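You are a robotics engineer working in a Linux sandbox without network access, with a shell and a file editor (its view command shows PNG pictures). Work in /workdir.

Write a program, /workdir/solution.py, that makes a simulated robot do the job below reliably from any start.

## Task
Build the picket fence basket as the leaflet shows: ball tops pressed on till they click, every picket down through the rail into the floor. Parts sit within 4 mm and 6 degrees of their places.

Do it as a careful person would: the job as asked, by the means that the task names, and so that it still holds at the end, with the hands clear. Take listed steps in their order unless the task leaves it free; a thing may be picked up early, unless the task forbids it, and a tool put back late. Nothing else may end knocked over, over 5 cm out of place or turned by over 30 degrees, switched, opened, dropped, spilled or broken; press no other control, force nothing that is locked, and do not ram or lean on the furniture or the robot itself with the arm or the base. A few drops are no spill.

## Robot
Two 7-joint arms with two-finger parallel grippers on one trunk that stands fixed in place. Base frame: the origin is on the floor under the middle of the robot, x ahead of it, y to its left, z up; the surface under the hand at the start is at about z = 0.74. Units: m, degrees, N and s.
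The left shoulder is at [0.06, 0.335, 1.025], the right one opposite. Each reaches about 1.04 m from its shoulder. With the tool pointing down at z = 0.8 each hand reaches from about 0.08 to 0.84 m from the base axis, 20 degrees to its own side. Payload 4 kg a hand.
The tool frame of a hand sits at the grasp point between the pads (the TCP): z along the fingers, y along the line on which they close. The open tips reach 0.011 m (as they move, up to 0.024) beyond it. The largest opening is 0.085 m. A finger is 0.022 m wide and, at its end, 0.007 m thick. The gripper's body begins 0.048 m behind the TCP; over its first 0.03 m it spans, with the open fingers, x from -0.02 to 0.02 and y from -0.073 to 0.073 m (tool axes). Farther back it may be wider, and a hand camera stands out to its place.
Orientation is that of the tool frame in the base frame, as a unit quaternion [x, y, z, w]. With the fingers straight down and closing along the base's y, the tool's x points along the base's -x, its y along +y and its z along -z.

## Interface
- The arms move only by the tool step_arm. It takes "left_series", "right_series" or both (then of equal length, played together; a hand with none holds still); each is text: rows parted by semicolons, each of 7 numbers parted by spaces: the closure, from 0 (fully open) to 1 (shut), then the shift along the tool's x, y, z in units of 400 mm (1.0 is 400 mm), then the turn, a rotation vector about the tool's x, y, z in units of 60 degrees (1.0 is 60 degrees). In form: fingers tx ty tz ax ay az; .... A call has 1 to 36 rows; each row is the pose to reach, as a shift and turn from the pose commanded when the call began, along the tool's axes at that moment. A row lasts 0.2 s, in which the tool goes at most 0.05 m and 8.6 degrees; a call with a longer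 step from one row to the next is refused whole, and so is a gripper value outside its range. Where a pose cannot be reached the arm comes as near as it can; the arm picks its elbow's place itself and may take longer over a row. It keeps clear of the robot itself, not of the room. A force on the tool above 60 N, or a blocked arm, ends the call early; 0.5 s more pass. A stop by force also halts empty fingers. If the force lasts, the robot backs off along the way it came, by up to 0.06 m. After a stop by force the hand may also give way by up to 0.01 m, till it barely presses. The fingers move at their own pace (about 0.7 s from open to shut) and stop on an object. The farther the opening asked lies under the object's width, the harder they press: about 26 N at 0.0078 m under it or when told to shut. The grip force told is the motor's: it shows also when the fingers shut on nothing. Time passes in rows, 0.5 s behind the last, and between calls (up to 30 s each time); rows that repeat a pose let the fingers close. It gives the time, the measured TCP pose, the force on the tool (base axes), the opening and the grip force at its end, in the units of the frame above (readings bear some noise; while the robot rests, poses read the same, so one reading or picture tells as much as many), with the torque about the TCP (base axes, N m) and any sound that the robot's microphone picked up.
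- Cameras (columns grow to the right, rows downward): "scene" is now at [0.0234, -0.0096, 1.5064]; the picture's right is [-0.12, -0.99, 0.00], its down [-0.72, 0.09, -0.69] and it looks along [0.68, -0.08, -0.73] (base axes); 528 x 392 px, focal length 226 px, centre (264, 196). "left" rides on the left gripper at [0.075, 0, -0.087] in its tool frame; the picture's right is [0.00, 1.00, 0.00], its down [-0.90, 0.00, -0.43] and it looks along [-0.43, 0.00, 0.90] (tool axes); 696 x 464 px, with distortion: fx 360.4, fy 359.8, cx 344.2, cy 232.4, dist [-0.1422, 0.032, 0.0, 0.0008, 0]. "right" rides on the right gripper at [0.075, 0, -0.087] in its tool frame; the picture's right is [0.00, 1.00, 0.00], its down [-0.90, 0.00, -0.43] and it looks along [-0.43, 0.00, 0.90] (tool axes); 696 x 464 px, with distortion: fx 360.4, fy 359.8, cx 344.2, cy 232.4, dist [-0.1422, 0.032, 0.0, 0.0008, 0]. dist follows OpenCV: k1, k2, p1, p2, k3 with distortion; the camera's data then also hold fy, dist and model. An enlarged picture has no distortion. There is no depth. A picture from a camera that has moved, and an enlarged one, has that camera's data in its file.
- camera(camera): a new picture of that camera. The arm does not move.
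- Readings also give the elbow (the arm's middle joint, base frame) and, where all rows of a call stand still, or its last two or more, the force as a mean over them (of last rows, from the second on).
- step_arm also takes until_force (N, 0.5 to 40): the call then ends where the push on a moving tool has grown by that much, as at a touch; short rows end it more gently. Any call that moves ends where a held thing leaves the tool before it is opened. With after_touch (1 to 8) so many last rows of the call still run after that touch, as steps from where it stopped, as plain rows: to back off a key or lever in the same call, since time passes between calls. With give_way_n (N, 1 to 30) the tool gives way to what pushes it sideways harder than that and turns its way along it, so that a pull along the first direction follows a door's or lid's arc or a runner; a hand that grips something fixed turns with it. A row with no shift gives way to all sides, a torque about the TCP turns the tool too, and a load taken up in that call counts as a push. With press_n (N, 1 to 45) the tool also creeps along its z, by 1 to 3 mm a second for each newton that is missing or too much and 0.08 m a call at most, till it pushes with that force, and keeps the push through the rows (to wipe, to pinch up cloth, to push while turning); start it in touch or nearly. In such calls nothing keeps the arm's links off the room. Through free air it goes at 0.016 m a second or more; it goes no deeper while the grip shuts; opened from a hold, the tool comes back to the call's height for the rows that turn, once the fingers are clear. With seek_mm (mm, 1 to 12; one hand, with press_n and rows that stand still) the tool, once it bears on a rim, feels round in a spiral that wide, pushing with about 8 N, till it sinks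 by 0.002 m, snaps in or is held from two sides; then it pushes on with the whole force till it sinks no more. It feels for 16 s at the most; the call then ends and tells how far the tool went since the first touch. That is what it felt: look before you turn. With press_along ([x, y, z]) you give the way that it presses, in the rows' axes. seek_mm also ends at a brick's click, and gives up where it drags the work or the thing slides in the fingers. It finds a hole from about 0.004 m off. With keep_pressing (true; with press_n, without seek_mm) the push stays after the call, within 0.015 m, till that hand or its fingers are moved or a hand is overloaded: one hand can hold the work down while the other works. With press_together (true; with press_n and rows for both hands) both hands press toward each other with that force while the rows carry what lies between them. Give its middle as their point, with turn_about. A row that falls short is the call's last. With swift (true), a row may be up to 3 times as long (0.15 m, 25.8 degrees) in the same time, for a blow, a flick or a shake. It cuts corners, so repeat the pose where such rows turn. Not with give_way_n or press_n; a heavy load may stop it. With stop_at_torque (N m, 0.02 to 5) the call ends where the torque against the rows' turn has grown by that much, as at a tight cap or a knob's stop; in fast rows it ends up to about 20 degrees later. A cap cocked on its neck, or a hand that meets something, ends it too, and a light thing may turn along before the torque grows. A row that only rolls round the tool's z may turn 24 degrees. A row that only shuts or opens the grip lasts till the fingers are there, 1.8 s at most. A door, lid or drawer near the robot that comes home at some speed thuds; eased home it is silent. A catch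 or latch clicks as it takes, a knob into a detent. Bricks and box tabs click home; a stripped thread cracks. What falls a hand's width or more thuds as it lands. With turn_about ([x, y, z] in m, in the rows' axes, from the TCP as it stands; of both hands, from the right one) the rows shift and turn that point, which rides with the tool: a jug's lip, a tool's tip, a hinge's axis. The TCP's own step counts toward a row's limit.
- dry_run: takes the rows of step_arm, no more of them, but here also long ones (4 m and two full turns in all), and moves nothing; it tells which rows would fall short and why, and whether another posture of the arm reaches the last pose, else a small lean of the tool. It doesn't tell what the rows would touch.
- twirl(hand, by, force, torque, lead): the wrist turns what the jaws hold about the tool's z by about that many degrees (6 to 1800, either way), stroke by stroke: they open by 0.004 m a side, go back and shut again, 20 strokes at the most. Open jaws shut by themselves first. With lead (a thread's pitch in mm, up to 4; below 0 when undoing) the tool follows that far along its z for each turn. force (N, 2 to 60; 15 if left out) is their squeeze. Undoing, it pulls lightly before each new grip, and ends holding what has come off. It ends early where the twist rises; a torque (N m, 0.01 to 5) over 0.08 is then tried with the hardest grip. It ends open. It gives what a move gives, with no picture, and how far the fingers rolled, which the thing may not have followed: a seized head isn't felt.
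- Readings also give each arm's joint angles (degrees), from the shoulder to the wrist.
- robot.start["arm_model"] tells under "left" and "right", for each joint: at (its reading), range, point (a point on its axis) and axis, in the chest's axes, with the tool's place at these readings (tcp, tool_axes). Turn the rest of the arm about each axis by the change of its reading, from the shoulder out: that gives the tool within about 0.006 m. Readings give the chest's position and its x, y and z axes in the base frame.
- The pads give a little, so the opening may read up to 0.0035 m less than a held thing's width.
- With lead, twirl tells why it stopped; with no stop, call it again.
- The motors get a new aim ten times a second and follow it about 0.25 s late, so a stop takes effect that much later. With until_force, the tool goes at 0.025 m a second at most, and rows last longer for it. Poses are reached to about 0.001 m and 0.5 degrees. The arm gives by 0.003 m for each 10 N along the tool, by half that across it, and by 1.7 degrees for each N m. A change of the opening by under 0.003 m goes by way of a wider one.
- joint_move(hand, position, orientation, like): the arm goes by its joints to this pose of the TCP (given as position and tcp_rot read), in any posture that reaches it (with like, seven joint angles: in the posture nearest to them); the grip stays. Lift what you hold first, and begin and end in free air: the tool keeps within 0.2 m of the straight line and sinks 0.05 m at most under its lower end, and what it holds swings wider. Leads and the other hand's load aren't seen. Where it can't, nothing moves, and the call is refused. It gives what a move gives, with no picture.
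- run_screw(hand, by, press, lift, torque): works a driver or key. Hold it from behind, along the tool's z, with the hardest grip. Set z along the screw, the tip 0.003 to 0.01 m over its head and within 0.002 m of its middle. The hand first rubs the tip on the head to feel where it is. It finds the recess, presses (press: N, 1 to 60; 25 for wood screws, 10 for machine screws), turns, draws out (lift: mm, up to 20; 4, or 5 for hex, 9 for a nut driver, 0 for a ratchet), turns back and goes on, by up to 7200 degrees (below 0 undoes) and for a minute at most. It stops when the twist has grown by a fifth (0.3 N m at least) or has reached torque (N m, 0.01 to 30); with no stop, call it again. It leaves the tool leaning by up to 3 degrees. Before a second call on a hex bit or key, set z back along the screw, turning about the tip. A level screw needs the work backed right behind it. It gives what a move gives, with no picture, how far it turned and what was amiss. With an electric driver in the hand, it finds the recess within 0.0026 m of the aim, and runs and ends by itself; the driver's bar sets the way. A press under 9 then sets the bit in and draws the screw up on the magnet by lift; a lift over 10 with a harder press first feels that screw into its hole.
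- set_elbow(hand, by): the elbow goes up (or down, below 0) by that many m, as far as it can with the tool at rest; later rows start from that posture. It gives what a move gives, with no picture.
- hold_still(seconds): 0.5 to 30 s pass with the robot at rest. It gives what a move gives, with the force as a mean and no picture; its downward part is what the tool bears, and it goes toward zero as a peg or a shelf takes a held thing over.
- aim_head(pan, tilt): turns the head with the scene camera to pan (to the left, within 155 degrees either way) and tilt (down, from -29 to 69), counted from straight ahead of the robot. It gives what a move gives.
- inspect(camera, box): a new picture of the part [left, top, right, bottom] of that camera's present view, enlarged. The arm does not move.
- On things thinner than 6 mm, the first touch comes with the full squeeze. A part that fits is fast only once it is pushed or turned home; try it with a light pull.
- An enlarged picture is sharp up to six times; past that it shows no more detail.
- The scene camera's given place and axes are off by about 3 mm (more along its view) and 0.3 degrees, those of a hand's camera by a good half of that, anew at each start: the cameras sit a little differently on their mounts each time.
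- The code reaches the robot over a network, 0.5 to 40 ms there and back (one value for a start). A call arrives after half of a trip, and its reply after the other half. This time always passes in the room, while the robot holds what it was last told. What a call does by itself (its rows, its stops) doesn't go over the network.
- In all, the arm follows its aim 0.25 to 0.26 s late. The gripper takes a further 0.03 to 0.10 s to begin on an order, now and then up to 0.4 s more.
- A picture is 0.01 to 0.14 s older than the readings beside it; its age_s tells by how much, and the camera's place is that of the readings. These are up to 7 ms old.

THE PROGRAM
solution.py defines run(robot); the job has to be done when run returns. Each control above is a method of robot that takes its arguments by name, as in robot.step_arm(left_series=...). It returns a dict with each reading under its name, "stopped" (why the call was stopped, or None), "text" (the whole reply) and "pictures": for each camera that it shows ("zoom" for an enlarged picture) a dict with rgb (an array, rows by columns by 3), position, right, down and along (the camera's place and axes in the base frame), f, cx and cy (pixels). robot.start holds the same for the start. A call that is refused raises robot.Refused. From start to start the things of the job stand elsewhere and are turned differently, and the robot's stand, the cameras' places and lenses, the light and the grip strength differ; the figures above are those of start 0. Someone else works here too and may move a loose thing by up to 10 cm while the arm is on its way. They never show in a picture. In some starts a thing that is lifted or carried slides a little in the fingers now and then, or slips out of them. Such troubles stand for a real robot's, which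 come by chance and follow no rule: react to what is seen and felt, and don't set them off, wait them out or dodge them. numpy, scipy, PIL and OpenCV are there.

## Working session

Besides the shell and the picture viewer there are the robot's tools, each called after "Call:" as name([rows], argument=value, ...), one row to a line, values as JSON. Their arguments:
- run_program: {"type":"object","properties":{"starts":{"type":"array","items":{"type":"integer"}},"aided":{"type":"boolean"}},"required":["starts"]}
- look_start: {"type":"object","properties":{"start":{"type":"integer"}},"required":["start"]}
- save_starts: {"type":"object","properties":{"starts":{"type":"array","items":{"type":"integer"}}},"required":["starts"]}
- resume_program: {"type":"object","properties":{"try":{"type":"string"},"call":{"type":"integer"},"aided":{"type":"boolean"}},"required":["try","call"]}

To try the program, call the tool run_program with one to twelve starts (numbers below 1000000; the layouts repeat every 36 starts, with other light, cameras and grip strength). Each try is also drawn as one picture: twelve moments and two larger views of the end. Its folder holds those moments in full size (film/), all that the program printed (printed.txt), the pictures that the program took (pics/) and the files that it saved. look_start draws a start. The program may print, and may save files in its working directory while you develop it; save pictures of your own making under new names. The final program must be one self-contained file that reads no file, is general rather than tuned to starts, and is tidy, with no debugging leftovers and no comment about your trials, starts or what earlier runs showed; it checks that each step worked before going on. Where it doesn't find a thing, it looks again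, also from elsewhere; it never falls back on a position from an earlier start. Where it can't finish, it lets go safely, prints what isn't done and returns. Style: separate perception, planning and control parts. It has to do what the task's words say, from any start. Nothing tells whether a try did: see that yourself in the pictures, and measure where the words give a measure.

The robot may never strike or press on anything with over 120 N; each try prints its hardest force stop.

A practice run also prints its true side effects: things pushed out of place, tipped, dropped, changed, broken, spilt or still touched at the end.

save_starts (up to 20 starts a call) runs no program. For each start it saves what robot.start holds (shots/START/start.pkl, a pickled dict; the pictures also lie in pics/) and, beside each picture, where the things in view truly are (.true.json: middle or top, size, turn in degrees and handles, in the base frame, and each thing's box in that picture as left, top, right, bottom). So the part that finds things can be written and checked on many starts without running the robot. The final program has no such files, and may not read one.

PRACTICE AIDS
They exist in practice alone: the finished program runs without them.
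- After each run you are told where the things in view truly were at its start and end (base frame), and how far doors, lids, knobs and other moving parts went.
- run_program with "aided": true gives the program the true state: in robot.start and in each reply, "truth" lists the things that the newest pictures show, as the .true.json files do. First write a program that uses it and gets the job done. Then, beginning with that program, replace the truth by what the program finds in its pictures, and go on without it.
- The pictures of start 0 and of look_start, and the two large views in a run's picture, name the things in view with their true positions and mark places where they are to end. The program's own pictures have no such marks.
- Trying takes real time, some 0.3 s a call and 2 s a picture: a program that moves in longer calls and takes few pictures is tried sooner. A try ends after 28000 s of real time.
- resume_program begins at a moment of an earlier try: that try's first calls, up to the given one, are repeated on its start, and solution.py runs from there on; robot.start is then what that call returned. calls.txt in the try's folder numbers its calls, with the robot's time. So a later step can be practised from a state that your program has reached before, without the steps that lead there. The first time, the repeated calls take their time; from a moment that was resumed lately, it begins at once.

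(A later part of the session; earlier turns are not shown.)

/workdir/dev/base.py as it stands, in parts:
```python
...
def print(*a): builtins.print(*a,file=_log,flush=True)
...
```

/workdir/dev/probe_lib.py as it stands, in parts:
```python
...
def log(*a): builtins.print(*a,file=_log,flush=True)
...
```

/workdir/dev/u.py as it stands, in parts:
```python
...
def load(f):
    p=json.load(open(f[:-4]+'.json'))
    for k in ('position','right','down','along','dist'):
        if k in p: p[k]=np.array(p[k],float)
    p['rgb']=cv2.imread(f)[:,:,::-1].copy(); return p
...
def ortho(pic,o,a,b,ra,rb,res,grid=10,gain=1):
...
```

View /workdir/runs/009_start12/film.png

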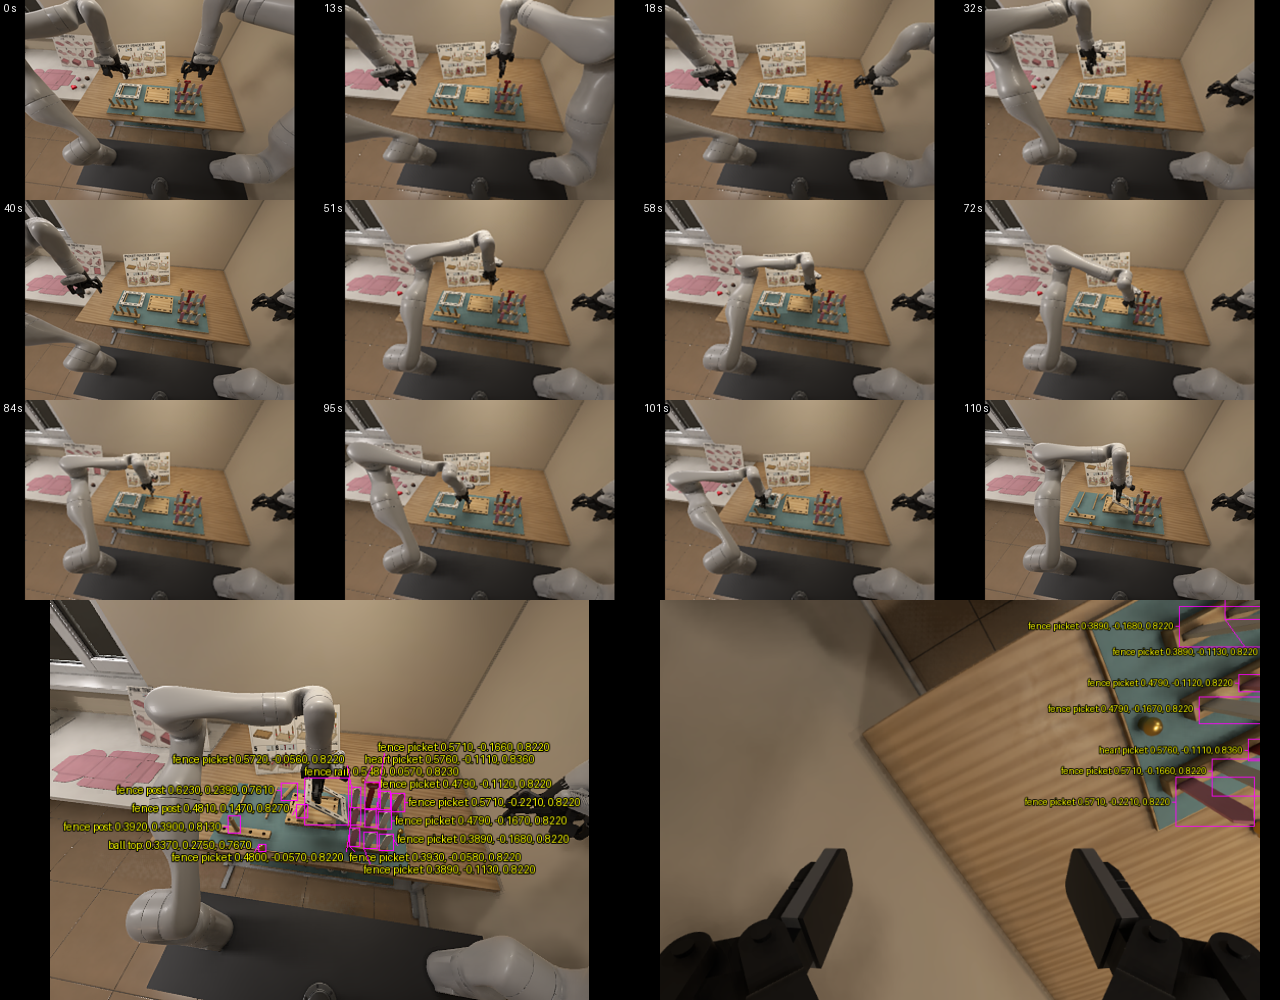

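```bash
cd /workdir; tr -s ' ' < runs/009_start12/log.txt | sed -n '/POST 1/,/POST 3/p' | sed -E 's/ \[[-0-9 ]*\] \(/ (/; s/e \[[^]]*\] \[[^]]*\]//' | cut -c1-150; for s in 7 27; do echo == $s; tr -s ' ' < runs/009_start$s/log.txt | sed -n '1,/POST 0/p' | grep '^l' | sed -E 's/e \[[^]]*\] \[[^]]*\] w [0-9.]* [0-9.]*//' | cut -c1-170; done; grep -h "w 0.0[12]" runs/009_start{1,4,8,15,20,30,31}/log.txt | tr -s ' '| sed -E 's/.*\(array\(\[([^]]*)\]\), ([0-9]*).*/\1 t\2/' | tr -d '. ' | paste -d' ' - - - - - - - - - - - - - - -; tail -c 600 runs/009_start1/log.txt; grep -A3 "head pan" runs/009_start1/log.txt | head -3
```

```text
POST 1
l 0.9 59.9 [0.6101, -0.0039, 0.8803]  w 0.0424 0.0 (array([-391., -144., -37.]), 0, [0.41, 0.357, 0.813]) ['left hand out of reach, approached as far 
l 6.8 64.7 [0.4125, 0.3507, 0.8601]  w 0.0424 0.0 (array([-51., 20., 34.]), 0, [0.392, 0.39, 0.813]) 
l 2.9 65.8 [0.4082, 0.3585, 0.854]  w 0.0 31.3 (array([-41., 16., 31.]), 0, [0.392, 0.39, 0.813]) 
l 5.4 69.5 [0.4878, -0.0097, 0.8778]  w 0.0 31.3 (array([-336., -244., -25.]), 0, [0.392, 0.39, 0.813]) 
l 2.3 71.9 [0.4867, -0.0082, 0.8434]  w 0.0 31.8 (array([-325., -243., -57.]), 0, [0.392, 0.39, 0.813]) 
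l 1.5 73.0 [0.4869, -0.0082, 0.8438]  w 0.0422 0.1 (array([-326., -243., -57.]), 0, [0.392, 0.39, 0.813]) 
POST 2
l 2.6 76.0 [0.3896, 0.3458, 0.9283]  w 0.0422 0.0 (array([-28., 2., 108.]), 10, [0.388, 0.344, 0.817]) 
l 0.9 77.3 [0.3897, 0.3442, 0.8513]  w 0.0422 0.1 (array([-9., 2., 33.]), 10, [0.388, 0.344, 0.817]) 
l 2.4 78.5 [0.3906, 0.3441, 0.8519]  w 0.0176 43.9 (array([-10., -0., 34.]), 9, [0.391, 0.345, 0.816]) 
l 5.1 81.8 [0.6166, 0.1687, 0.8784]  w 0.0176 43.4 (array([-10., 0., 35.]), 9, [0.616, 0.169, 0.842]) 
l 3.0 84.2 [0.6161, 0.1686, 0.8456]  w 0.0176 43.9 (array([-10., -0., 34.]), 9, [0.616, 0.169, 0.81]) 
l 2.4 85.3 [0.616, 0.1686, 0.8438]  w 0.0426 0.0 (array([-60., -58., 70.]), 90, [0.623, 0.239, 0.761]) 
POST 3
== 7
l 1.8 1.9 [0.3611, 0.4504, 1.0516]  [-62 5 -43 102 4 74 168] 
l 2.4 23.6 [0.4427, 0.0304, 0.9603]  [ 13 28 -48 102 46 56 98] 
l 3.4 26.7 [0.5109, 0.0612, 0.968]  [ 7 36 -37 77 17 70 57] 
l 2.9 29.9 [0.4174, 0.0577, 0.9496]  [ 33 14 -12 116 22 33 -41] 
l 3.0 32.8 [0.497, 0.18, 1.0366]  [ -1 25 -30 80 12 78 60] 
l 2.9 36.2 [0.3466, 0.2797, 1.0327]  [-21 -10 -27 118 -4 59 176] 
l 1.9 38.8 [0.3961, 0.4301, 1.03]  [ 74 -20 76 113 21 61 175] 
l 1.4 40.4 [0.36, 0.4496, 1.0515]  [ 81 -18 85 105 19 77 150] 
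== 27
l 1.8 1.9 [0.3601, 0.4494, 1.0491]  [ 55 8 87 105 -8 75 -175] 
l 3.2 22.5 [0.3949, 0.1298, 0.961]  [ 107 36 100 122 -42 50 -169] 
l 3.0 24.8 [0.4285, 0.1471, 0.964]  [ 70 77 130 110 -70 117 -176] ['left hand out of reach, approached as far as the arm can: row 7 (row 7: joint 6, 7 at its end (1 is at
l 1.2 25.6 [0.4282, 0.1481, 0.9641]  [ 70 77 130 110 -70 117 -175] ['left hand out of reach, approached as far as the arm can: row 1 (row 1: joint 6, 7 at its end (1 is a
l 0.8 26.4 [0.4274, 0.1515, 0.9653]  [ 70 77 130 110 -70 117 -175] ['left hand out of reach, approached as far as the arm can: row 1 (row 1: joint 6, 7 at its end (1 is a
l 2.3 28.6 [0.2942, 0.3794, 1.0315]  [ 82 35 144 126 -32 80 -110] 
l 1.7 30.3 [0.3445, 0.53, 1.0304]  [ 55 5 106 112 -16 63 -124] 
l 1.6 31.9 [0.3586, 0.45, 1.0492]  [ 52 24 103 105 -24 82 -154] 
-10,0,38t0 -11,-0,38t0 -11,-0,38t1 -10,0,40t1 -10,-0,40t1 -11,-0,40t1 -10,-0,39t0 -9,-0,39t0 -10,1,39t1 -10,-0,38t1 -10,0,38t0 -10,-0,38t0 1,-64,12t0 0,-64,12t0 1,-64,11t0
-10,1,40t1 -10,-0,39t1 -10,0,40t0 -9,0,39t1 -9,0,38t0 -9,0,38t2 -10,-1,39t1 -10,-1,39t1 -10,-0,39t1 -11,-1,38t0 -11,-0,39t0 -11,0,39t0 1,-64,12t0 1,-64,12t0 0,-63,12t0
-11,0,39t0 -11,0,38t1 -11,-0,39t0 -10,-0,39t1 -10,0,39t0 -10,-0,39t0 -10,-1,38t1 -10,0,37t1 -10,0,38t0 -11,0,39t0 -11,-1,38t1 -11,-1,38t0 0,-64,11t0 0,-64,11t0 1,-63,11t0
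-11,1,38t1 -11,0,39t0 -11,-0,38t0 -10,-0,42t0 -10,0,42t0 -11,0,42t1 -9,-0,38t1 -8,-0,38t1 -9,-0,38t2 -10,1,40t1 -10,0,40t1 -11,-1,40t2 -0,-65,12t0 -1,-64,11t0 0,-64,12t0
-10,-1,39t0 -10,0,39t1 -11,0,39t1 -10,0,38t0 -11,-0,38t0 -11,-0,38t1 -11,-1,39t0 -11,0,38t0 -11,0,39t0 -10,-0,38t1 -9,-0,38t1 -10,0,38t0 1,-64,12t0 1,-64,12t0 1,-64,13t0
-12,-0,41t1 -12,0,41t1 -13,1,40t1 -10,0,39t0 -10,-1,40t1 -10,-0,39t2 -11,-0,40t1 -11,0,39t1 -11,-0,40t1 -10,0,35t0 -11,-0,35t0 -10,-0,35t0 1,-64,13t0 1,-64,14t0 1,-64,14t0
-10,1,38t0 -11,0,38t0 -11,0,38t1 -10,-1,38t0 -10,0,38t0 -11,0,38t1 -9,-0,38t1 -9,-0,38t1 -9,0,38t0 -11,-0,39t0 -11,0,38t0 -11,-0,39t0 0,-64,12t0 1,-64,12t0 -0,-64,11t0
 ] w 0.0238 30.7 [  2  45 -49  90  37  62  29] (array([  1., -64.,  11.]), 0, [0.55, 0.08, 0.858]) ["stopped in row 10 (left hand): the force on the tool changed by as much as was asked; the commanded pose now lies on the row's line, as far along as the tool got"]
l 2.5 103.4 [0.4864, 0.0807, 0.8692] e [ 0.   0.1 -0.1] [0.  0.2 0. ] w 0.0427 0.0 [  2  45 -49  90  37  62  29] (array([  1., -64.,  11.]), 0, [0.55, 0.08, 0.858]) 
l 0.9 104.3 [0.4859, 0.0812, 0.9498] e [-0.5  0.6  0.5] [-0.1 -0.1  0. ] w 0.0427 0.1 [  1  40 -52  84  32  72  34] (array([  1., -64.,  92.]), 0, [0.55, 0.08, 0.858]) 
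head pan, tilt: [8.4, 52.0] dict_keys([])
POST 0
l 2.4 44.3 [0.4099, 0.4111, 0.9296] e [-0.1  0.1 -0.4] [0.1 0.  0.1] w 0.0425 0.2 [-70  36 -68 108  21  61  84] (array([-30.,  -0., 113.]), 0, [0.41, 0.411, 0.813]) 
```

```bash
cd /workdir; cat >> dev/u.py <<'E'
import glob,pickle
def shots(run):
    F,S=pickle.load(open(run+'/shots.pkl','rb'))
    fs=[f for f in sorted(glob.glob(run+'/pics/*.png')) if '/000_' not in f]
    out=[]
    for (tag,side,p,R,meta),f in zip(S,fs):
        pic=load(f); out.append((tag,side,p,R,pic))
    return F,out,[load(f) for f in fs[len(S):]]
E
python3 - <<'E'
import sys; sys.path.insert(0,'dev')
from u import *
F,S,rest=shots('runs/009_start30')
o=[F[0],F[1],.772]
a=ortho(S[3][4],o,[0,1,0],[1,0,0],(-420,-80),(-230,130),0.45)
b=ortho(S[9][4],o,[0,1,0],[1,0,0],(80,420),(-230,130),0.45)
o[2]=.752
c=ortho(S[4][4],o,[0,1,0],[1,0,0],(-500,180),(-280,130),0.9,grid=20)
d=ortho(S[10][4],o,[0,1,0],[1,0,0],(-180,500),(-280,130),0.9,grid=20)
cv2.imwrite('dev/a.png',np.vstack([np.hstack([a,b]),np.hstack([c,d])]))
for t,side,p,R,pic in S[:7]:
    print(side,np.round(R.T@(pic['position']-p)*1000,1),np.round(R.T@pic['along'],4))
E
```

```text
right [ 75.8  -0.1 -87.3] [-4.304e-01  8.000e-04  9.026e-01]
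right [ 75.3  -0.3 -86.8] [-0.4292 -0.0018  0.9033]
right [ 74.6  -0.2 -86.8] [-4.309e-01 -8.000e-04  9.025e-01]
right [ 75.   -0.3 -87.1] [-0.4282 -0.0023  0.9037]
right [ 75.4  -0.1 -86.8] [-4.309e-01 -4.000e-04  9.025e-01]
right [ 75.5   0.1 -87. ] [-4.295e-01 -1.000e-04  9.031e-01]
left [ 74.7  -0.1 -86.4] [-4.289e-01  1.000e-04  9.033e-01]
```

View /workdir/dev/a.png

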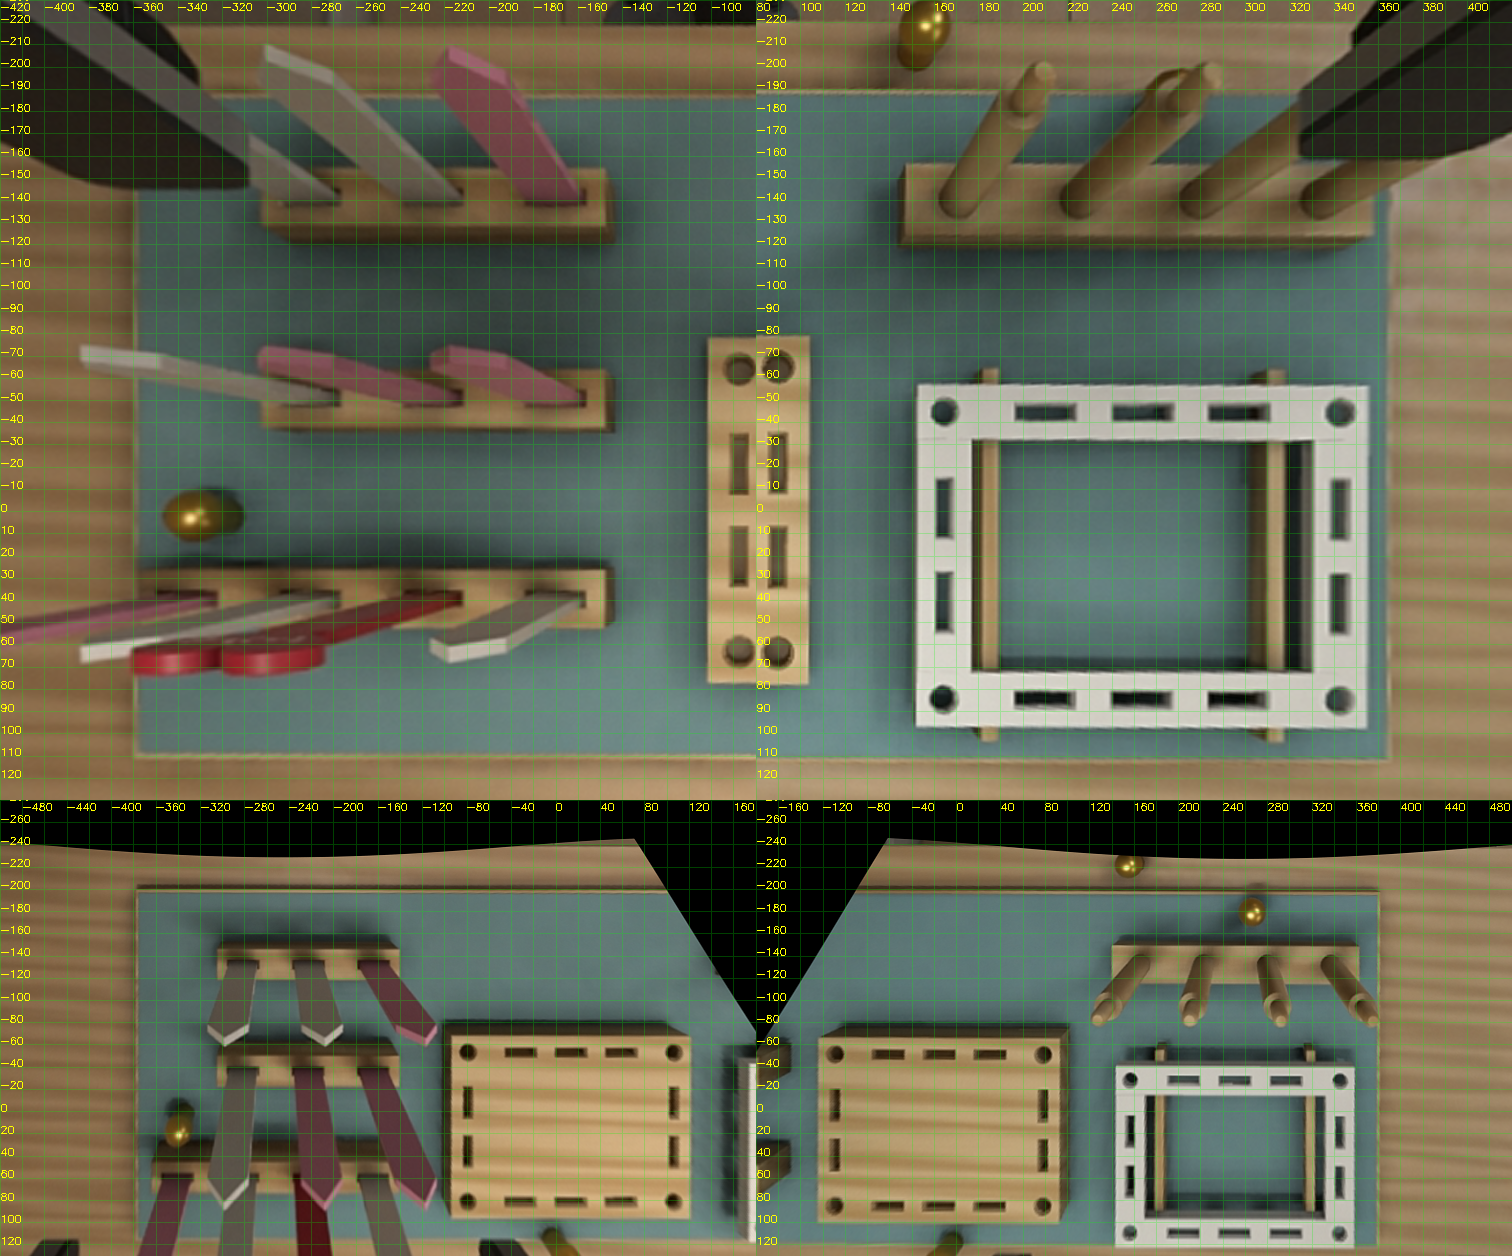

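```bash
cd /workdir; cat > src/10_head.py <<'E'
"""Builds the picket fence basket in the leaflet's order: posts, rail, ball tops, pickets.

Parts of this file:
  kit and geometry   the shapes of the kit and small pose helpers
  perception         finds the tray and the parts in pictures
  planning           reach, collisions, grasps and paths
  control            moves the hands and takes the pictures
  job                the leaflet's steps, each with its check

Lengths are in metres and angles in degrees. A pose is a 4 x 4 matrix in the base frame.
"""
import itertools
from dataclasses import dataclass

import cv2
import numpy as np
from scipy import ndimage
from scipy.optimize import least_squares
from scipy.spatial.transform import Rotation


class Setback(Exception):
    """A step did not go as planned; the job may look again and retry it."""


# ----------------------------------------------------------------------------------------------
# Geometry
# ----------------------------------------------------------------------------------------------

EX, EY, EZ = np.eye(3)


def unit(v):
    v = np.asarray(v, float)
    return v / np.maximum(np.linalg.norm(v, axis=-1, keepdims=True), 1e-12)


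def shift(x, y=None, z=None):
    pose = np.eye(4)
    pose[:3, 3] = x if y is None else (x, y, z)
    return pose


def turn(rotation_vector):
    pose = np.eye(4)
    pose[:3, :3] = cv2.Rodrigues(np.radians(np.asarray(rotation_vector, float)))[0]
    return pose


def inverse(pose):
    return np.linalg.inv(pose)


def origin(pose):
    return pose[..., :3, 3]


def axis(pose, i):
    return pose[..., :3, i]


def carry(pose, points):
    """Points given in the frame of a pose, in the frame that the pose is given in."""
    return np.asarray(points, float) @ pose[:3, :3].T + pose[:3, 3]


def turn_of(pose):
    return Rotation.from_matrix(pose[:3, :3]).as_rotvec(degrees=True)


def yaw_of(pose):
    return np.degrees(np.arctan2(pose[1, 0], pose[0, 0]))


def tilt_of(pose):
    return np.degrees(np.arccos(np.clip(pose[2, 2], -1, 1)))


def gap(a, b):
    """Distance and angle between two poses."""
    return np.linalg.norm(origin(a) - origin(b)), np.linalg.norm(turn_of(inverse(a) @ b))


def swing(a, b):
    """Rotation vector of the shortest turn from direction a to direction b."""
    normal = np.cross(a, b)
    return unit(normal) * np.degrees(np.arctan2(np.linalg.norm(normal), np.dot(a, b)))


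def nudge(pose, step):
    """The pose shifted by step[:3] and turned by step[3:], both in its own axes."""
    return pose @ shift(step[:3]) @ turn(step[3:])


def raised(pose, height):
    return shift(0, 0, height) @ pose


def wrap(angle):
    return (angle + 180) % 360 - 180


E
cat > src/20_kit.py <<'E'
# ----------------------------------------------------------------------------------------------
# The kit. Its frame lies in the middle of the basket floor's top face, x toward the back.
# A part's frame lies in the middle of its foot; that of a ball top in the middle of its ball.
# ----------------------------------------------------------------------------------------------

MAT_Z, TABLE_Z = -0.020, -0.032
TABLE_HEIGHT = 0.740
MAT_X, MAT_Y = (-0.200, 0.115), (-0.375, 0.375)
FLOOR_HALF, RAIL_HALF, RAIL_WINDOW = (0.078, 0.102), (0.076, 0.100), (0.052, 0.076)
RAIL_THICKNESS, RAIL_SEAT = 0.008, 0.082
HOLES = [(0.064, -0.088), (0.064, 0.088), (-0.064, -0.088), (-0.064, 0.088)]
FLOOR_HOLE_RADIUS, RAIL_HOLE_RADIUS, SLOT_HALF = 0.0072, 0.0066, (0.0043, 0.0138)

POST_LENGTH, POST_RADIUS, POST_BODY, PEG_RADIUS = 0.116, 0.009, (0.015, 0.097), 0.005
BALL_RADIUS, COLLAR_RADIUS, BALL_FOOT = 0.012, 0.0095, 0.018
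PICKET_HALF, PICKET_SHOULDER, PICKET_LENGTH, PICKET_SEAT = (0.0025, 0.012), 0.126, 0.140, -0.016
HEART_LENGTH, HEART_HALF = 0.167, 0.025

# The leaflet's steps 5 and 6: colour, place and turn of each picket.
PICKET_PLACES = [
    ("white", 0.021, 0.088, 90), ("white", -0.021, 0.088, 90), ("white", 0.064, 0.0, 0),
    ("white", 0.021, -0.088, 90), ("white", -0.021, -0.088, 90),
    ("pink", 0.064, 0.043, 0), ("pink", 0.064, -0.043, 0),
    ("pink", -0.064, 0.043, 0), ("pink", -0.064, -0.043, 0), ("heart", -0.064, 0.0, 0),
]

# The tray's own holders: their sockets, and their blocks as (x from, x to, y from, y to, top).
POST_SOCKETS = [(-0.140, 0.169 + 0.054 * i, -0.017) for i in range(4)]
PICKET_SOCKETS = [(x, -0.170 - 0.055 * i, MAT_Z)
                  for x, count in ((-0.140, 3), (-0.050, 3), (0.040, 4)) for i in range(count)]
RAIL_REST = (0.020, 0.250, -0.006)
TRAY_BLOCKS = [
    (-0.078, 0.078, -0.102, 0.102, 0.0), (-0.155, -0.125, 0.146, 0.354, 0.004),
    (-0.153, -0.127, -0.303, -0.147, 0.003), (-0.063, -0.037, -0.303, -0.147, 0.003),
    (0.027, 0.053, -0.358, -0.147, 0.003),
    (-0.064, 0.104, 0.183, 0.191, -0.006), (-0.064, 0.104, 0.309, 0.317, -0.006),
]


E
cat > src/30_view.py <<'E'
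# ----------------------------------------------------------------------------------------------
# Perception
# ----------------------------------------------------------------------------------------------

class View:
    """A picture with its camera's pose, corrected by the camera's measured seat on its mount."""

    def __init__(self, picture, seat=np.zeros(6)):
        self.rgb = np.asarray(picture["rgb"], np.float32)
        self.log = np.log(self.rgb + 8)
        self.told = shift(picture["position"])
        axes = np.column_stack([picture[name] for name in ("right", "down", "along")])
        self.told[:3, :3] = Rotation.from_matrix(axes).as_matrix()
        self.pose = nudge(self.told, seat)
        self.focal = np.array([picture["f"], picture.get("fy", picture["f"])])
        self.centre = np.array([picture["cx"], picture["cy"]]) - 0.5
        self.lens = np.asarray(picture.get("dist", np.zeros(5)), float)
        self.size = np.array(self.rgb.shape[1::-1])

    @property
    def eye(self):
        return origin(self.pose)

    def project(self, points, pose=None):
        local = carry(inverse(self.pose if pose is None else pose), points)
        depth = np.maximum(local[..., 2], 1e-3)
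        x, y = local[..., 0] / depth, local[..., 1] / depth
        k1, k2, p1, p2, k3 = self.lens
        r2 = np.minimum(x * x + y * y, 4)
        k = 1 + r2 * (k1 + r2 * (k2 + r2 * k3))
        bent = [x * k + 2 * p1 * x * y + p2 * (r2 + 2 * x * x),
                y * k + 2 * p2 * x * y + p1 * (r2 + 2 * y * y)]
        return np.stack(bent, -1) * self.focal + self.centre

    def pixel_size(self, points):
        return np.maximum((points - self.eye) @ axis(self.pose, 2), 1e-3) / self.focal[0]

    def inside(self, pixels, border=1):
        return np.all((pixels >= border) & (pixels <= self.size - 1 - border), -1)

    def sample(self, image, pixels):
        flat = np.clip(pixels, -1e4, 1e4).astype(np.float32).reshape(-1, pixels.shape[-2], 2)
        values = cv2.remap(image, flat, None, cv2.INTER_LINEAR, borderMode=cv2.BORDER_REPLICATE)
        return values.reshape(pixels.shape[:-1] + image.shape[2:])

    def colours(self, points):
        """Logarithms of red, green and blue at these points."""
        return self.sample(self.log, self.project(points))


def warmth(log_colours):
    """High on wood, low on the teal mat."""
    return log_colours[..., 0] - log_colours[..., 2]


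def redness(log_colours):
    return log_colours[..., 0] - log_colours[..., 1]


def plane_grid(xs, ys, z):
    x, y = np.meshgrid(xs, ys, indexing="ij")
    return np.stack([x, y, np.full_like(x, z)], -1)


# An outline is an array of edge samples, each a point, its tangent and its outward normal.

def edge_line(start, end, outward, spacing=0.004):
    start, end = np.array(start, float), np.array(end, float)
    count = max(1, round(np.linalg.norm(end - start) / spacing))
    return np.array([[start + (end - start) * (i + 0.5) / count, unit(end - start), outward]
                     for i in range(count)])


def edge_rectangle(x, y, z, half, outward, spacing=0.004):
    centre, sides = np.array([x, y, z]), []
    for normal, along, a, b in ((EX, EY, *half), (EY, EX, *half[::-1])):
        for sign in (-1, 1):
            middle, reach = centre + sign * a * normal, (b - 0.0015) * along
            sides.append(edge_line(middle - reach, middle + reach, sign * outward * normal, spacing))
    return np.concatenate(sides)


def edge_circle(centre, radius, outward, first=EX, second=EY, count=12):
    angles = np.arange(count)[:, None] * 2 * np.pi / count
    radial = np.cos(angles) * first + np.sin(angles) * second
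    tangent = np.cos(angles) * second - np.sin(angles) * first
    return np.stack([np.asarray(centre) + radius * radial, tangent, outward * radial], 1)


def carry_outline(pose, outline):
    moved = outline @ pose[:3, :3].T
    moved[:, 0] += origin(pose)
    return moved


def openings_outline(z, hole_radius):
    slots = [edge_rectangle(x, y, z, SLOT_HALF[::-1] if turned else SLOT_HALF, -1)
             for _, x, y, turned in PICKET_PLACES]
    return np.concatenate(slots + [edge_circle((x, y, z), hole_radius, -1) for x, y in HOLES])


def skyline(outline, eye):
    """The part of a top face's rim whose side wall is hidden from the eye."""
    return outline[np.sum(outline[:, 2] * (eye - outline[:, 0]), 1) < 0]


def floor_outline(eye):
    rim = edge_rectangle(0, 0, 0, FLOOR_HALF, 1)
    return np.concatenate([openings_outline(0, FLOOR_HOLE_RADIUS), skyline(rim, eye)])


def rail_outline(eye):
    rim = np.concatenate([edge_rectangle(0, 0, RAIL_THICKNESS, RAIL_HALF, 1),
                          edge_rectangle(0, 0, RAIL_THICKNESS, RAIL_WINDOW, -1)])
    return np.concatenate([openings_outline(RAIL_THICKNESS, RAIL_HOLE_RADIUS), skyline(rim, eye)])


def darker_outside(slopes):
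    return -slopes[..., 0]


def any_change(slopes):
    grey = slopes.mean(-1, keepdims=True)
    return np.sqrt(grey[..., 0] ** 2 + 6 * np.sum((slopes - grey) ** 2, -1))


class EdgeMatch:
    """The picture's edges that lie within some reach of an outline's samples."""

    def __init__(self, view, pose, outline, reach, contrast, camera=None):
        placed = carry_outline(pose, outline)
        points = placed[:, 0]
        pixels = view.project(points, camera)
        tangent = unit(view.project(points + 1e-4 * placed[:, 1], camera) - pixels)
        outward = view.project(points + 1e-4 * placed[:, 2], camera) - pixels
        normal = tangent[:, ::-1] * (1, -1)
        normal *= np.sign(np.sum(normal * outward, 1))[:, None]
        scale = view.pixel_size(points)
        count = int(np.clip(2 * reach / np.median(scale), 4, 160)) + 4
        steps = np.arange(-count, count + 1) / 2
        track = pixels[:, None] + steps[:, None] * normal[:, None]
        profile = np.mean([view.sample(view.rgb, track + side * tangent[:, None])
                           for side in (-2, -1, 0, 1, 2)], 0)
        slopes = ndimage.gaussian_filter1d(profile, 1.6, axis=1, order=1)
        strength = contrast(slopes / (profile.mean(1, keepdims=True) + 15))[:, 3:-3]
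        best = np.argmax(strength[:, 1:-1], 1) + 1
        before, peak, after = (strength[np.arange(len(best)), best + i] for i in (-1, 0, 1))
        offset = steps[3:-3][best] + 0.25 * (after - before) / np.maximum(2 * peak - before - after, 1e-6)
        self.shown = view.inside(track[:, 0]) & view.inside(track[:, -1])
        keep = self.shown & (peak > 0.008) & (peak >= np.maximum(before, after))
        self.view, self.points, self.scale = view, outline[keep, 0], scale[keep]
        self.normal, self.edges = normal[keep], (pixels + offset[:, None] * normal)[keep]

    def misses(self, pose, camera=None):
        """How far each sample lies off its edge."""
        pixels = self.view.project(carry(pose, self.points), camera)
        return np.sum((pixels - self.edges) * self.normal, 1) * self.scale


def tempered(misses, scale):
    """Residuals whose squares grow only slowly for samples that caught a wrong edge."""
    return np.sign(misses) * np.sqrt(np.log1p((misses / scale) ** 2))


def fit_outline(views, pose, outline_for, freedom, reaches, contrast=darker_outside):
    """Refines a pose on picture edges. Gives the pose and the share of its outline that was seen.

    freedom: the expected error along and about each of the pose's own axes; 0 holds it fixed.
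    """
    freedom, start = np.array(freedom, float), pose
    free = np.diag(freedom)[:, freedom > 0]
    state = np.zeros(free.shape[1])
    for reach in reaches:
        matches = [EdgeMatch(view, pose, outline_for(carry(inverse(pose), view.eye)), reach, contrast)
                   for view in views]

        def residuals(trial):
            misses = np.concatenate([match.misses(nudge(start, free @ trial)) for match in matches])
            return np.concatenate([tempered(misses, reach / 4), trial])

        state = least_squares(residuals, state, method="lm", max_nfev=200).x
        pose = nudge(start, free @ state)
    hits = sum(np.sum(np.abs(match.misses(pose)) < np.maximum(0.0005, match.scale)) for match in matches)
    return pose, hits / max(sum(match.shown.sum() for match in matches), 20)


def calibrate(views_by_camera, kit):
    """Fits the kit's pose and each camera's seat to views of the floor from several sides."""
    names = list(views_by_camera)
    kit_freedom = np.array([0.02, 0.02, 0.0001, 0, 0, 3])
    seat_freedom = np.array([0.0015] * 3 + [0.15] * 3) / 4

    def unpack(state):
        seats = {name: state[6 * i + 6:6 * i + 12] * seat_freedom * (2 if name == "scene" else 1)
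                 for i, name in enumerate(names)}
        return nudge(kit, state[:6] * kit_freedom), seats

    matches = []
    for name in names:
        for view in views_by_camera[name]:
            seen, share = fit_outline([view], kit, floor_outline, [0.02, 0.02, 0.005, 0.3, 0.3, 3],
                                      (0.008, 0.004, 0.002, 0.001))
            if share > 0.4:
                outline = floor_outline(carry(inverse(seen), view.eye))
                matches.append((name, EdgeMatch(view, seen, outline, 0.0008, darker_outside)))

    def residuals(state, scale):
        pose, seats = unpack(state)
        misses = [match.misses(pose, nudge(match.view.told, seats[name])) for name, match in matches]
        return np.concatenate([tempered(miss, scale) for miss in misses] + [state * 0.0003 / scale])

    state = np.zeros(6 + 6 * len(names))
    for scale in (0.004, 0.0003):
        state = least_squares(residuals, state, args=(scale,), method="lm").x
    used = {name: sum(other == name for other, _ in matches) for name in names}
    return *unpack(state), used


def find_kit(view):
    """The kit's rough pose from an overview: the teal mat with its wooden floor and blocks."""
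    cell, z = 0.005, TABLE_HEIGHT - TABLE_Z
    xs, ys = np.arange(0.0, 1.1, cell), np.arange(-0.9, 0.9, cell)
    plan = warmth(view.colours(plane_grid(xs, ys, z - 0.008))).astype(np.float32)
    around = plane_grid(np.arange(-70, 56) * cell, np.arange(-90, 91) * cell, 0)
    best = (0.4, None)
    for yaw in range(-24, 25, 2):
        x, y, _ = np.moveaxis(carry(turn(-yaw * EZ), around), -1, 0)

        def within(x0, x1, y0, y1, margin=0.0):
            return (x > x0 - margin) & (x < x1 + margin) & (y > y0 - margin) & (y < y1 + margin)

        wood = ~within(*MAT_X, *MAT_Y)
        for block in TRAY_BLOCKS:
            wood |= within(*block[:4])
        known = within(*MAT_X, *MAT_Y, 0.03) & ~within(-0.13, 0.2, -0.42, -0.14)
        scores = cv2.matchTemplate(plan, wood.astype(np.float32), cv2.TM_CCOEFF_NORMED,
                                   mask=known.astype(np.float32))
        scores = np.where(np.abs(scores) <= 1, scores, 0)
        i, j = np.unravel_index(np.argmax(scores), scores.shape)
        if scores[i, j] > best[0]:
            best = scores[i, j], shift(xs[i + 70], ys[j + 90], z) @ turn(yaw * EZ)
    if best[1] is None:
        return None
    return fit_outline([view], best[1], floor_outline, [0.01, 0.01, 0, 0, 0, 1], (0.008, 0.006))[0]


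E
cat > dev/lib.py <<'E'
import glob,sys
sys.path.insert(0,'/workdir/dev')
for _f in sorted(glob.glob('/workdir/src/*.py')): exec(compile(open(_f).read(),_f,'exec'))
from u import load,shots,ortho
import pickle,json,time
np.set_printoptions(suppress=True,linewidth=200,precision=3)
def true_kit(s):
    T=[t for f in glob.glob(f'/workdir/shots/{s%36}/pics/*.true.json') for t in json.load(open(f))['things'] if t['name']=='fence rail'][0]
    return shift(T['centre'][0]-.02,T['centre'][1]-.25,.772)
def tile(ims,n,f='/workdir/dev/a.png'):
    H=max(i.shape[0] for i in ims);W=max(i.shape[1] for i in ims);o=[]
    for i in ims:
        c=np.zeros((H,W,3),'u1');c[:i.shape[0],:i.shape[1]]=i;o.append(c)
    while len(o)%n:o.append(o[0]*0)
    cv2.imwrite(f,np.vstack([np.hstack(o[i:i+n]) for i in range(0,len(o),n)]))
E
python3 - <<'E'
import sys; sys.path.insert(0,'dev')
from lib import *
E=[];t=time.time()
for s in range(36):
    k=find_kit(View(pickle.load(open(f'shots/{s}/start.pkl','rb'))['pictures']['scene']))
    E.append(None if k is None else [*np.round((origin(k)-origin(true_kit(s)))[:2]*1000).astype(int).tolist(),round(float(yaw_of(k)),1)])
print(E,(time.time()-t)/36)
for s in (1,4,7,8,11,12,15,20,27,29,30,31):
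    F,S,rest=shots(f'runs/009_start{s}'); t=time.time()
    k=find_kit(View(load(f'runs/009_start{s}/pics/000_scene.png')))
    V={n:[View(x[4]) for x in S if x[1]==n and x[0]=='floor'] for n in('left','right')}; V['scene']=[View(rest[1])]
    k,seats,used=calibrate(V,k)
    print(s,np.round((origin(k)-F)*1000,2),round(yaw_of(k),2),*[np.round(v*[1e3,1e3,1e3,1,1,1],1) for v in seats.values()],list(used.values()),round(time.time()-t,1))
    o=[]
    for x in S:
        p,sh=fit_outline([View(x[4],seats[x[1]])],k,floor_outline,[.01,.01,0,0,0,1],(.003,.001)); o.append('%.1f,%.1f(%.1f)'%(*((origin(p)-F)[:2]*1000),sh))
    print('    ',*o)
E
```

```text
[[-5, -2, -0.0], [6, 1, 0.0], [-2, 0, -0.2], [1, 7, 0.4], [-10, 3, 0.3], [0, 3, 0.2], [7, -5, 0.2], [-4, 3, 0.1], [4, -1, -0.0], [0, 3, 0.4], [-2, 1, 0.3], [0, -2, -0.2], [-6, 0, 0.3], [-7, -6, 0.0], [-11, 3, 0.3], [1, 1, 0.1], [-4, 3, 0.6], [-8, -4, 0.1], [-1, -1, 0.0], [1, 0, -0.0], [-2, -1, 0.1], [-4, -1, 0.4], [-5, 0, 0.3], [-5, -3, 0.1], [2, 2, 0.0], [1, 5, 0.2], [-2, -2, 0.2], [3, -2, 0.4], [-6, 0, -0.3], [2, 3, 0.2], [-1, 0, 0.1], [-6, 4, 0.2], [-4, 1, 0.1], [2, -2, -0.2], [-4, -4, -0.1], [2, 0, -0.0]] 0.27590812577141655
1 [0.33 0.2  0.44] 0.05 [-1.9  1.2  0.1 -0.1 -0.1  0.1] [ 0.9  1.1  0.8 -0.1  0.1 -0. ] [ 0.3  0.8 -1.7 -0.2 -0.1  0. ] [3, 3, 1] 1.1
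     0.7,0.2(1.0) 0.4,0.6(1.0) 0.3,0.3(1.0) 0.6,0.6(1.0) -0.1,0.1(1.0) 0.1,0.4(0.9) 0.3,-0.7(0.9) 0.2,-0.1(0.9) -0.2,0.1(0.9) 0.8,0.1(0.9) 0.6,0.1(0.9) 0.6,0.5(0.9)
4 [-0.38  0.67 -0.45] -0.13 [ 0.7 -1.2  1.1 -0.   0.1 -0. ] [-0.3 -1.  -1.  -0.   0.  -0. ] [ 0.4 -2.4 -4.8  0.4  0.1  0.2] [2, 2, 1] 1.0
     -0.4,-1.3(1.0) -0.3,0.7(1.0) 1.2,1.1(1.0) -0.1,0.9(0.9) 0.1,-1.9(1.0) 0.6,-2.0(0.9) -0.5,0.7(1.0) -0.4,0.9(1.0) -0.4,0.7(1.0) -0.6,0.8(1.0) -1.9,1.6(1.0) -1.9,1.9(1.0)
7 [-0.19 -0.55  0.19] 0.02 [-0.7 -1.2  3.  -0.   0.1  0. ] [-1.3 -0.8 -1.2  0.1 -0.   0.1] [ 1.5 -1.  -4.4  0.1  0.2 -0.1] [3, 3, 1] 1.7
     0.2,-0.6(1.0) 0.0,-0.6(1.0) 0.0,-0.2(1.0) 0.1,-0.8(1.0) 0.4,-0.8(1.0) -0.1,-1.4(0.9) -1.5,-0.7(1.0) -0.4,-0.7(1.0) -0.9,0.4(1.0) -0.4,-0.4(0.9) -0.9,-1.3(1.0) -0.9,-2.0(1.0)
8 [-0.15  0.46 -0.26] -0.14 [-0.5 -1.6  0.7  0.1  0.  -0. ] [-1.8  0.4  1.6 -0.  -0.1 -0. ] [-0.4  1.1  1.8 -0.2 -0.1  0.1] [3, 3, 1] 1.2
     -0.0,-1.0(1.0) -0.2,-0.1(0.9) 0.5,0.2(1.0) 0.3,-0.2(1.0) 1.2,-1.1(0.9) 1.4,-1.3(0.8) -0.4,0.7(1.0) -0.1,0.5(0.9) -0.3,0.7(1.0) -0.3,0.7(1.0) -1.0,0.1(1.0) -1.3,0.9(1.0)Traceback (most recent call last):
  File "<stdin>", line 9, in <module>
  File "/workdir/dev/u.py", line 30, in shots
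    F,S=pickle.load(open(run+'/shots.pkl','rb'))
                    ~~~~^^^^^^^^^^^^^^^^^^^^^^^
FileNotFoundError: [Errno 2] No such file or directory: 'runs/009_start11/shots.pkl'
```

```bash
cd /workdir; python3 - <<'E'
import sys; sys.path.insert(0,'dev')
from lib import *
A=[]
for s in range(36):
    d=pickle.load(open(f'shots/{s}/start.pkl','rb'))
    for n in('left','right'):
        R=Rotation.from_quat(d[n+'_tcp_rot']).as_matrix(); pic=d['pictures'][n]
        A.append([*(R.T@(pic['position']-d[n+'_position'])*1000),*(R.T@pic['along']),*(R.T@pic['right'])])
A=np.array(A);print(A.mean(0),A.std(0)*[1,1,1,57,57,57,57,57,57])
print([np.round(pickle.load(open(f'shots/{s}/start.pkl','rb'))[n+'_joint angles']).astype(int).tolist() for s in (9,11,23,27,35,24) for n in ('left','right')])
for s in (1,4,7,8,12,15,20,29,30,31):
    F,S,rest=shots(f'runs/009_start{s}'); t=time.time()
    k=find_kit(View(load(f'runs/009_start{s}/pics/000_scene.png')))
    k,sh=fit_outline([View(S[1][4])],k,floor_outline,[.02,.02,0,0,0,1],(.016,.008,.004,.002))
    V={n:[View(x[4]) for x in S if x[1]==n] for n in('left','right')}; V['scene']=[View(rest[1])]
    k,seats,used=calibrate(V,k)
    print(s,round(sh,2),np.round((origin(k)-F)*1000,2),round(yaw_of(k),2),*[np.round(v*[1e3,1e3,1e3,1,1,1],1) for v in seats.values()],list(used.values()),round(time.time()-t,1))
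    o=[]
    for x in S:
        p,sh=fit_outline([View(x[4],seats[x[1]])],k,floor_outline,[.01,.01,0,0,0,1],(.003,.001)); o.append('%.1f,%.1f'%(*((origin(p)-F)[:2]*1000),))
    print('    ',*o)
E
```

```text
[ 75.099   0.018 -86.848  -0.43   -0.      0.903   0.      1.      0.   ] [0.479 0.494 0.174 0.049 0.058 0.024 0.063 0.    0.057]
[[28, 23, 56, 95, -20, 73, -147], [43, 16, 1, 79, 0, 86, 138], [-31, 36, -57, 81, 30, 79, 153], [6, 20, -33, 76, 10, 87, 142], [29, 24, 52, 83, -19, 82, -156], [42, 18, -3, 84, 1, 78, 135], [18, 22, 33, 85, -12, 76, -164], [16, 23, -25, 77, 10, 82, 140], [14, 30, 57, 80, -25, 83, -137], [21, 24, -19, 76, 8, 81, 140], [22, 28, -20, 82, 10, 72, 137], [121, -35, 81, 91, 35, 94, 141]]
1 0.93 [0.34 0.2  0.25] 0.05 [-1.9  1.1  0.3 -0.1 -0.1  0.1] [ 1.1  0.8  0.9 -0.2  0.1 -0. ] [ 0.3  0.8 -1.5 -0.2 -0.1  0. ] [6, 6, 1] 1.8
     0.9,0.2 0.4,0.4 0.3,0.3 0.6,0.4 0.2,0.1 0.4,0.3 0.4,-0.6 0.2,-0.1 -0.2,0.1 0.6,0.1 0.4,0.1 0.3,0.5
4 0.97 [ 0.5  -0.02 -0.35] 0.05 [ 0.1 -2.6  0.2 -0.2  0.1 -0.3] [-0.3 -0.1 -0.7  0.   0.2 -0.1] [ 1.  -2.8 -4.4  0.4  0.1  0. ] [6, 6, 1] 2.0
     0.7,-0.5 0.6,-0.0 0.6,-0.1 0.5,0.1 0.5,-0.1 0.6,-0.2 -1.2,-0.1 0.2,0.2 0.4,1.2 1.0,0.3 0.0,-0.0 0.7,0.2
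7 0.95 [-0.23 -0.53  0.18] 0.12 [-1.4 -1.3  3.1 -0.1  0.2 -0.1] [-1.8 -0.5 -1.2  0.2  0.1  0. ] [ 1.7 -1.  -4.4  0.1  0.1 -0.1] [6, 6, 1] 1.7
     0.2,-0.7 -0.0,-0.6 0.0,-0.2 0.0,-0.7 0.1,-0.5 -0.5,-1.1 -1.5,-0.7 -0.5,-0.6 -1.0,0.3 -0.2,-0.3 -0.4,-0.4 -0.1,-1.2
8 0.93 [-0.08  0.43 -0.46] 0.03 [-0.7 -1.5  0.9  0.2  0.1 -0.2] [-2.3  1.   1.4  0.1  0.1 -0.2] [-0.3  1.1  2.  -0.2 -0.1 -0.1] [6, 6, 1] 2.0
     -0.1,-0.9 -0.0,0.0 0.9,-0.2 0.1,0.1 0.1,0.2 -0.1,0.1 -0.3,0.6 -0.1,0.4 -0.2,0.6 0.1,0.7 -0.2,0.3 -0.0,0.8
12 0.53 [-0.28 -0.28  0.53] 0.08 [ 0.4 -0.   0.6  0.1  0.1  0.1] [-1.5 -0.3  2.5  0.  -0.1  0.1] [-0.  -1.3  1.8  0.3  0.  -0. ] [6, 6, 1] 1.8
     -0.3,0.0 -0.2,-0.2 -0.4,0.2 -0.2,-0.2 -0.2,-0.3 -0.4,-0.3 -0.1,-0.5 -0.2,-0.8 -0.4,-1.3 -0.6,-1.1 -0.0,-0.3 -0.4,-0.2
15 0.94 [ 0.17  0.23 -0.52] 0.0 [ 0.1  1.7 -0.1  0.2 -0.1  0.2] [ 0.9  0.8  0.   0.  -0.1  0.1] [ 1.1  0.9 -7.7 -0.   0.   0. ] [6, 6, 1] 1.9
     -0.2,0.4 0.1,0.3 -0.4,0.3 0.2,0.2 0.3,0.4 -0.1,-0.3 2.0,0.4 0.9,-0.1 0.3,-0.2 -0.8,-0.4 0.5,0.2 0.3,0.9
20 0.76 [-0.57 -0.27  0.04] 0.12 [-0.2 -0.6  0.3 -0.   0.1 -0.1] [-0.8  0.8  2.3 -0.   0.1  0.1] [ 0.4  0.5 -6.4  0.1 -0.1  0. ] [6, 6, 1] 1.8
     -0.2,-0.4 -0.4,-0.3 -0.4,0.1 -0.3,-0.4 -0.5,-0.2 -0.7,-0.6 -1.9,-0.5 -0.8,-0.3 -1.1,0.3 -0.5,-0.3 -0.7,-0.2 -0.5,-0.3
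29 0.82 [-0.05 -0.03 -0.19] 0.13 [-0.1 -1.7  0.9  0.1  0.1 -0.2] [ 0.1  0.2  1.4 -0.   0.1 -0.1] [ 0.3  1.2 -1.  -0.1  0.1 -0.1] [6, 6, 1] 1.5
     0.1,-0.1 -0.0,-0.1 0.1,-0.0 0.1,-0.3 -0.1,-0.1 -0.1,0.3 -1.8,0.1 -0.1,-0.1 -0.2,1.0 0.0,0.0 -0.3,-0.1 -0.1,0.3
30 0.82 [-0.04  0.47 -0.05] -0.05 [ 0.  -1.4  1.5  0.1 -0.1 -0.1] [ 0.   0.  -1.9 -0.1  0.1 -0. ] [-0.4 -1.2  0.6 -0.   0.  -0. ] [6, 6, 1] 1.6
     -0.2,0.6 -0.1,0.6 -0.5,-0.4 -0.2,0.5 -0.1,0.5 0.1,0.4 0.3,0.5 0.1,0.5 0.1,-0.5 -0.1,0.4 0.1,0.4 -0.1,0.6
31 0.94 [ 0.65  0.19 -1.06] 0.02 [ 0.4 -0.8  0.2  0.1  0.2 -0. ] [-0.5  1.3  1.1  0.1  0.1 -0.2] [ 0.8 -1.4  5.6  0.2  0.1  0.1] [6, 6, 1] 1.7
     0.5,-0.1 0.7,-0.0 0.8,-1.0 0.9,-0.5 0.6,0.2 0.7,-0.2 0.1,0.4 0.7,0.4 0.7,1.4 0.6,0.6 0.5,0.2 0.8,0.3
```

```bash
cd /workdir; python3 - <<'E'
import sys; sys.path.insert(0,'dev')
from lib import *
C=np.array([.075,0,-.087])
for s in (1,4,7,8,20,31):
    F,S,rest=shots(f'runs/009_start{s}')
    d=pickle.load(open(f'shots/{s}/start.pkl','rb'))
    for n in('right','left'):
        R=Rotation.from_quat(d[n+'_tcp_rot']).as_matrix()
        f=lambda v:'%.1f,%.1f,%.1f'%tuple(v*1000)
        print(s,n[0],f(d['pictures'][n]['position']-d[n+'_position']-R@C),'|',*[f(x[4]['position']-x[2]-x[3]@C)+' ' for x in S if x[1]==n])
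E
```

```text
1 r -0.0,0.1,-0.2 | 0.3,-0.0,0.1  0.2,0.1,-0.1  0.1,0.4,0.1  0.5,0.5,0.1  -0.2,-0.1,0.3  0.1,0.0,-0.3 
1 l -0.4,-0.3,-0.2 | -0.5,-0.4,0.1  -0.7,-0.3,-0.2  -0.4,-0.5,-0.4  -0.4,-0.5,-0.1  -0.5,-0.3,0.1  -0.6,-0.4,0.1 
4 r -0.0,-0.3,-0.3 | 0.1,-0.3,-0.2  0.5,-0.2,-0.5  0.3,-0.3,-0.3  0.4,-0.5,-0.1  -0.0,-0.3,-0.1  0.1,-0.1,-0.4 
4 l -0.8,0.9,-0.4 | -0.8,0.7,-0.0  -0.7,0.8,-0.1  -0.7,0.6,-0.2  -0.5,0.6,-0.1  -0.6,0.8,-0.5  -0.7,0.8,-0.5 
7 r 0.3,0.0,-0.1 | 0.5,-0.3,0.1  0.2,-0.0,-0.1  0.5,-0.0,-0.2  0.4,0.2,-0.2  0.2,0.2,-0.2  0.2,-0.0,-0.1 
7 l -1.3,0.1,-0.1 | -1.1,0.2,-0.2  -0.6,0.1,-0.5  -1.1,0.1,-0.3  -0.8,0.1,-0.4  -1.2,0.8,-0.7  -1.4,0.2,-0.3 
8 r 0.1,0.0,-0.1 | 0.4,-0.2,-0.1  0.1,-0.2,0.2  0.2,-0.2,-0.2  0.3,-0.5,-0.2  0.5,-0.2,-0.0  0.1,-0.1,-0.4 
8 l -0.5,0.8,-0.3 | -0.4,0.7,-0.0  -0.7,0.4,-0.1  -0.4,0.5,-0.3  -0.4,0.5,-0.3  -0.7,0.5,-0.5  -0.6,0.8,-0.4 
20 r 0.5,-0.1,0.1 | 0.0,-0.4,0.2  0.3,-0.1,0.2  0.6,0.2,-0.0  0.4,-0.0,0.1  0.3,-0.0,0.1  0.2,-0.1,0.1 
20 l -0.7,0.4,-0.2 | -0.7,-0.0,-0.1  -0.8,-0.1,-0.2  -1.0,0.2,-0.2  -0.7,-0.3,-0.1  -0.8,0.1,-0.4  -1.0,-0.0,-0.3 
31 r -0.2,-0.5,-0.2 | -0.1,-0.7,-0.1  0.1,-0.3,0.2  -0.0,-0.6,-0.0  0.1,-0.1,0.0  -0.1,-0.3,-0.1  -0.4,-0.4,-0.2 
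31 l 0.5,1.4,-0.6 | -0.2,1.0,-0.1  0.6,1.0,-0.3  0.1,1.3,-0.5  0.1,1.0,-0.3  -0.1,0.9,-0.1  0.0,0.9,-0.1 
```

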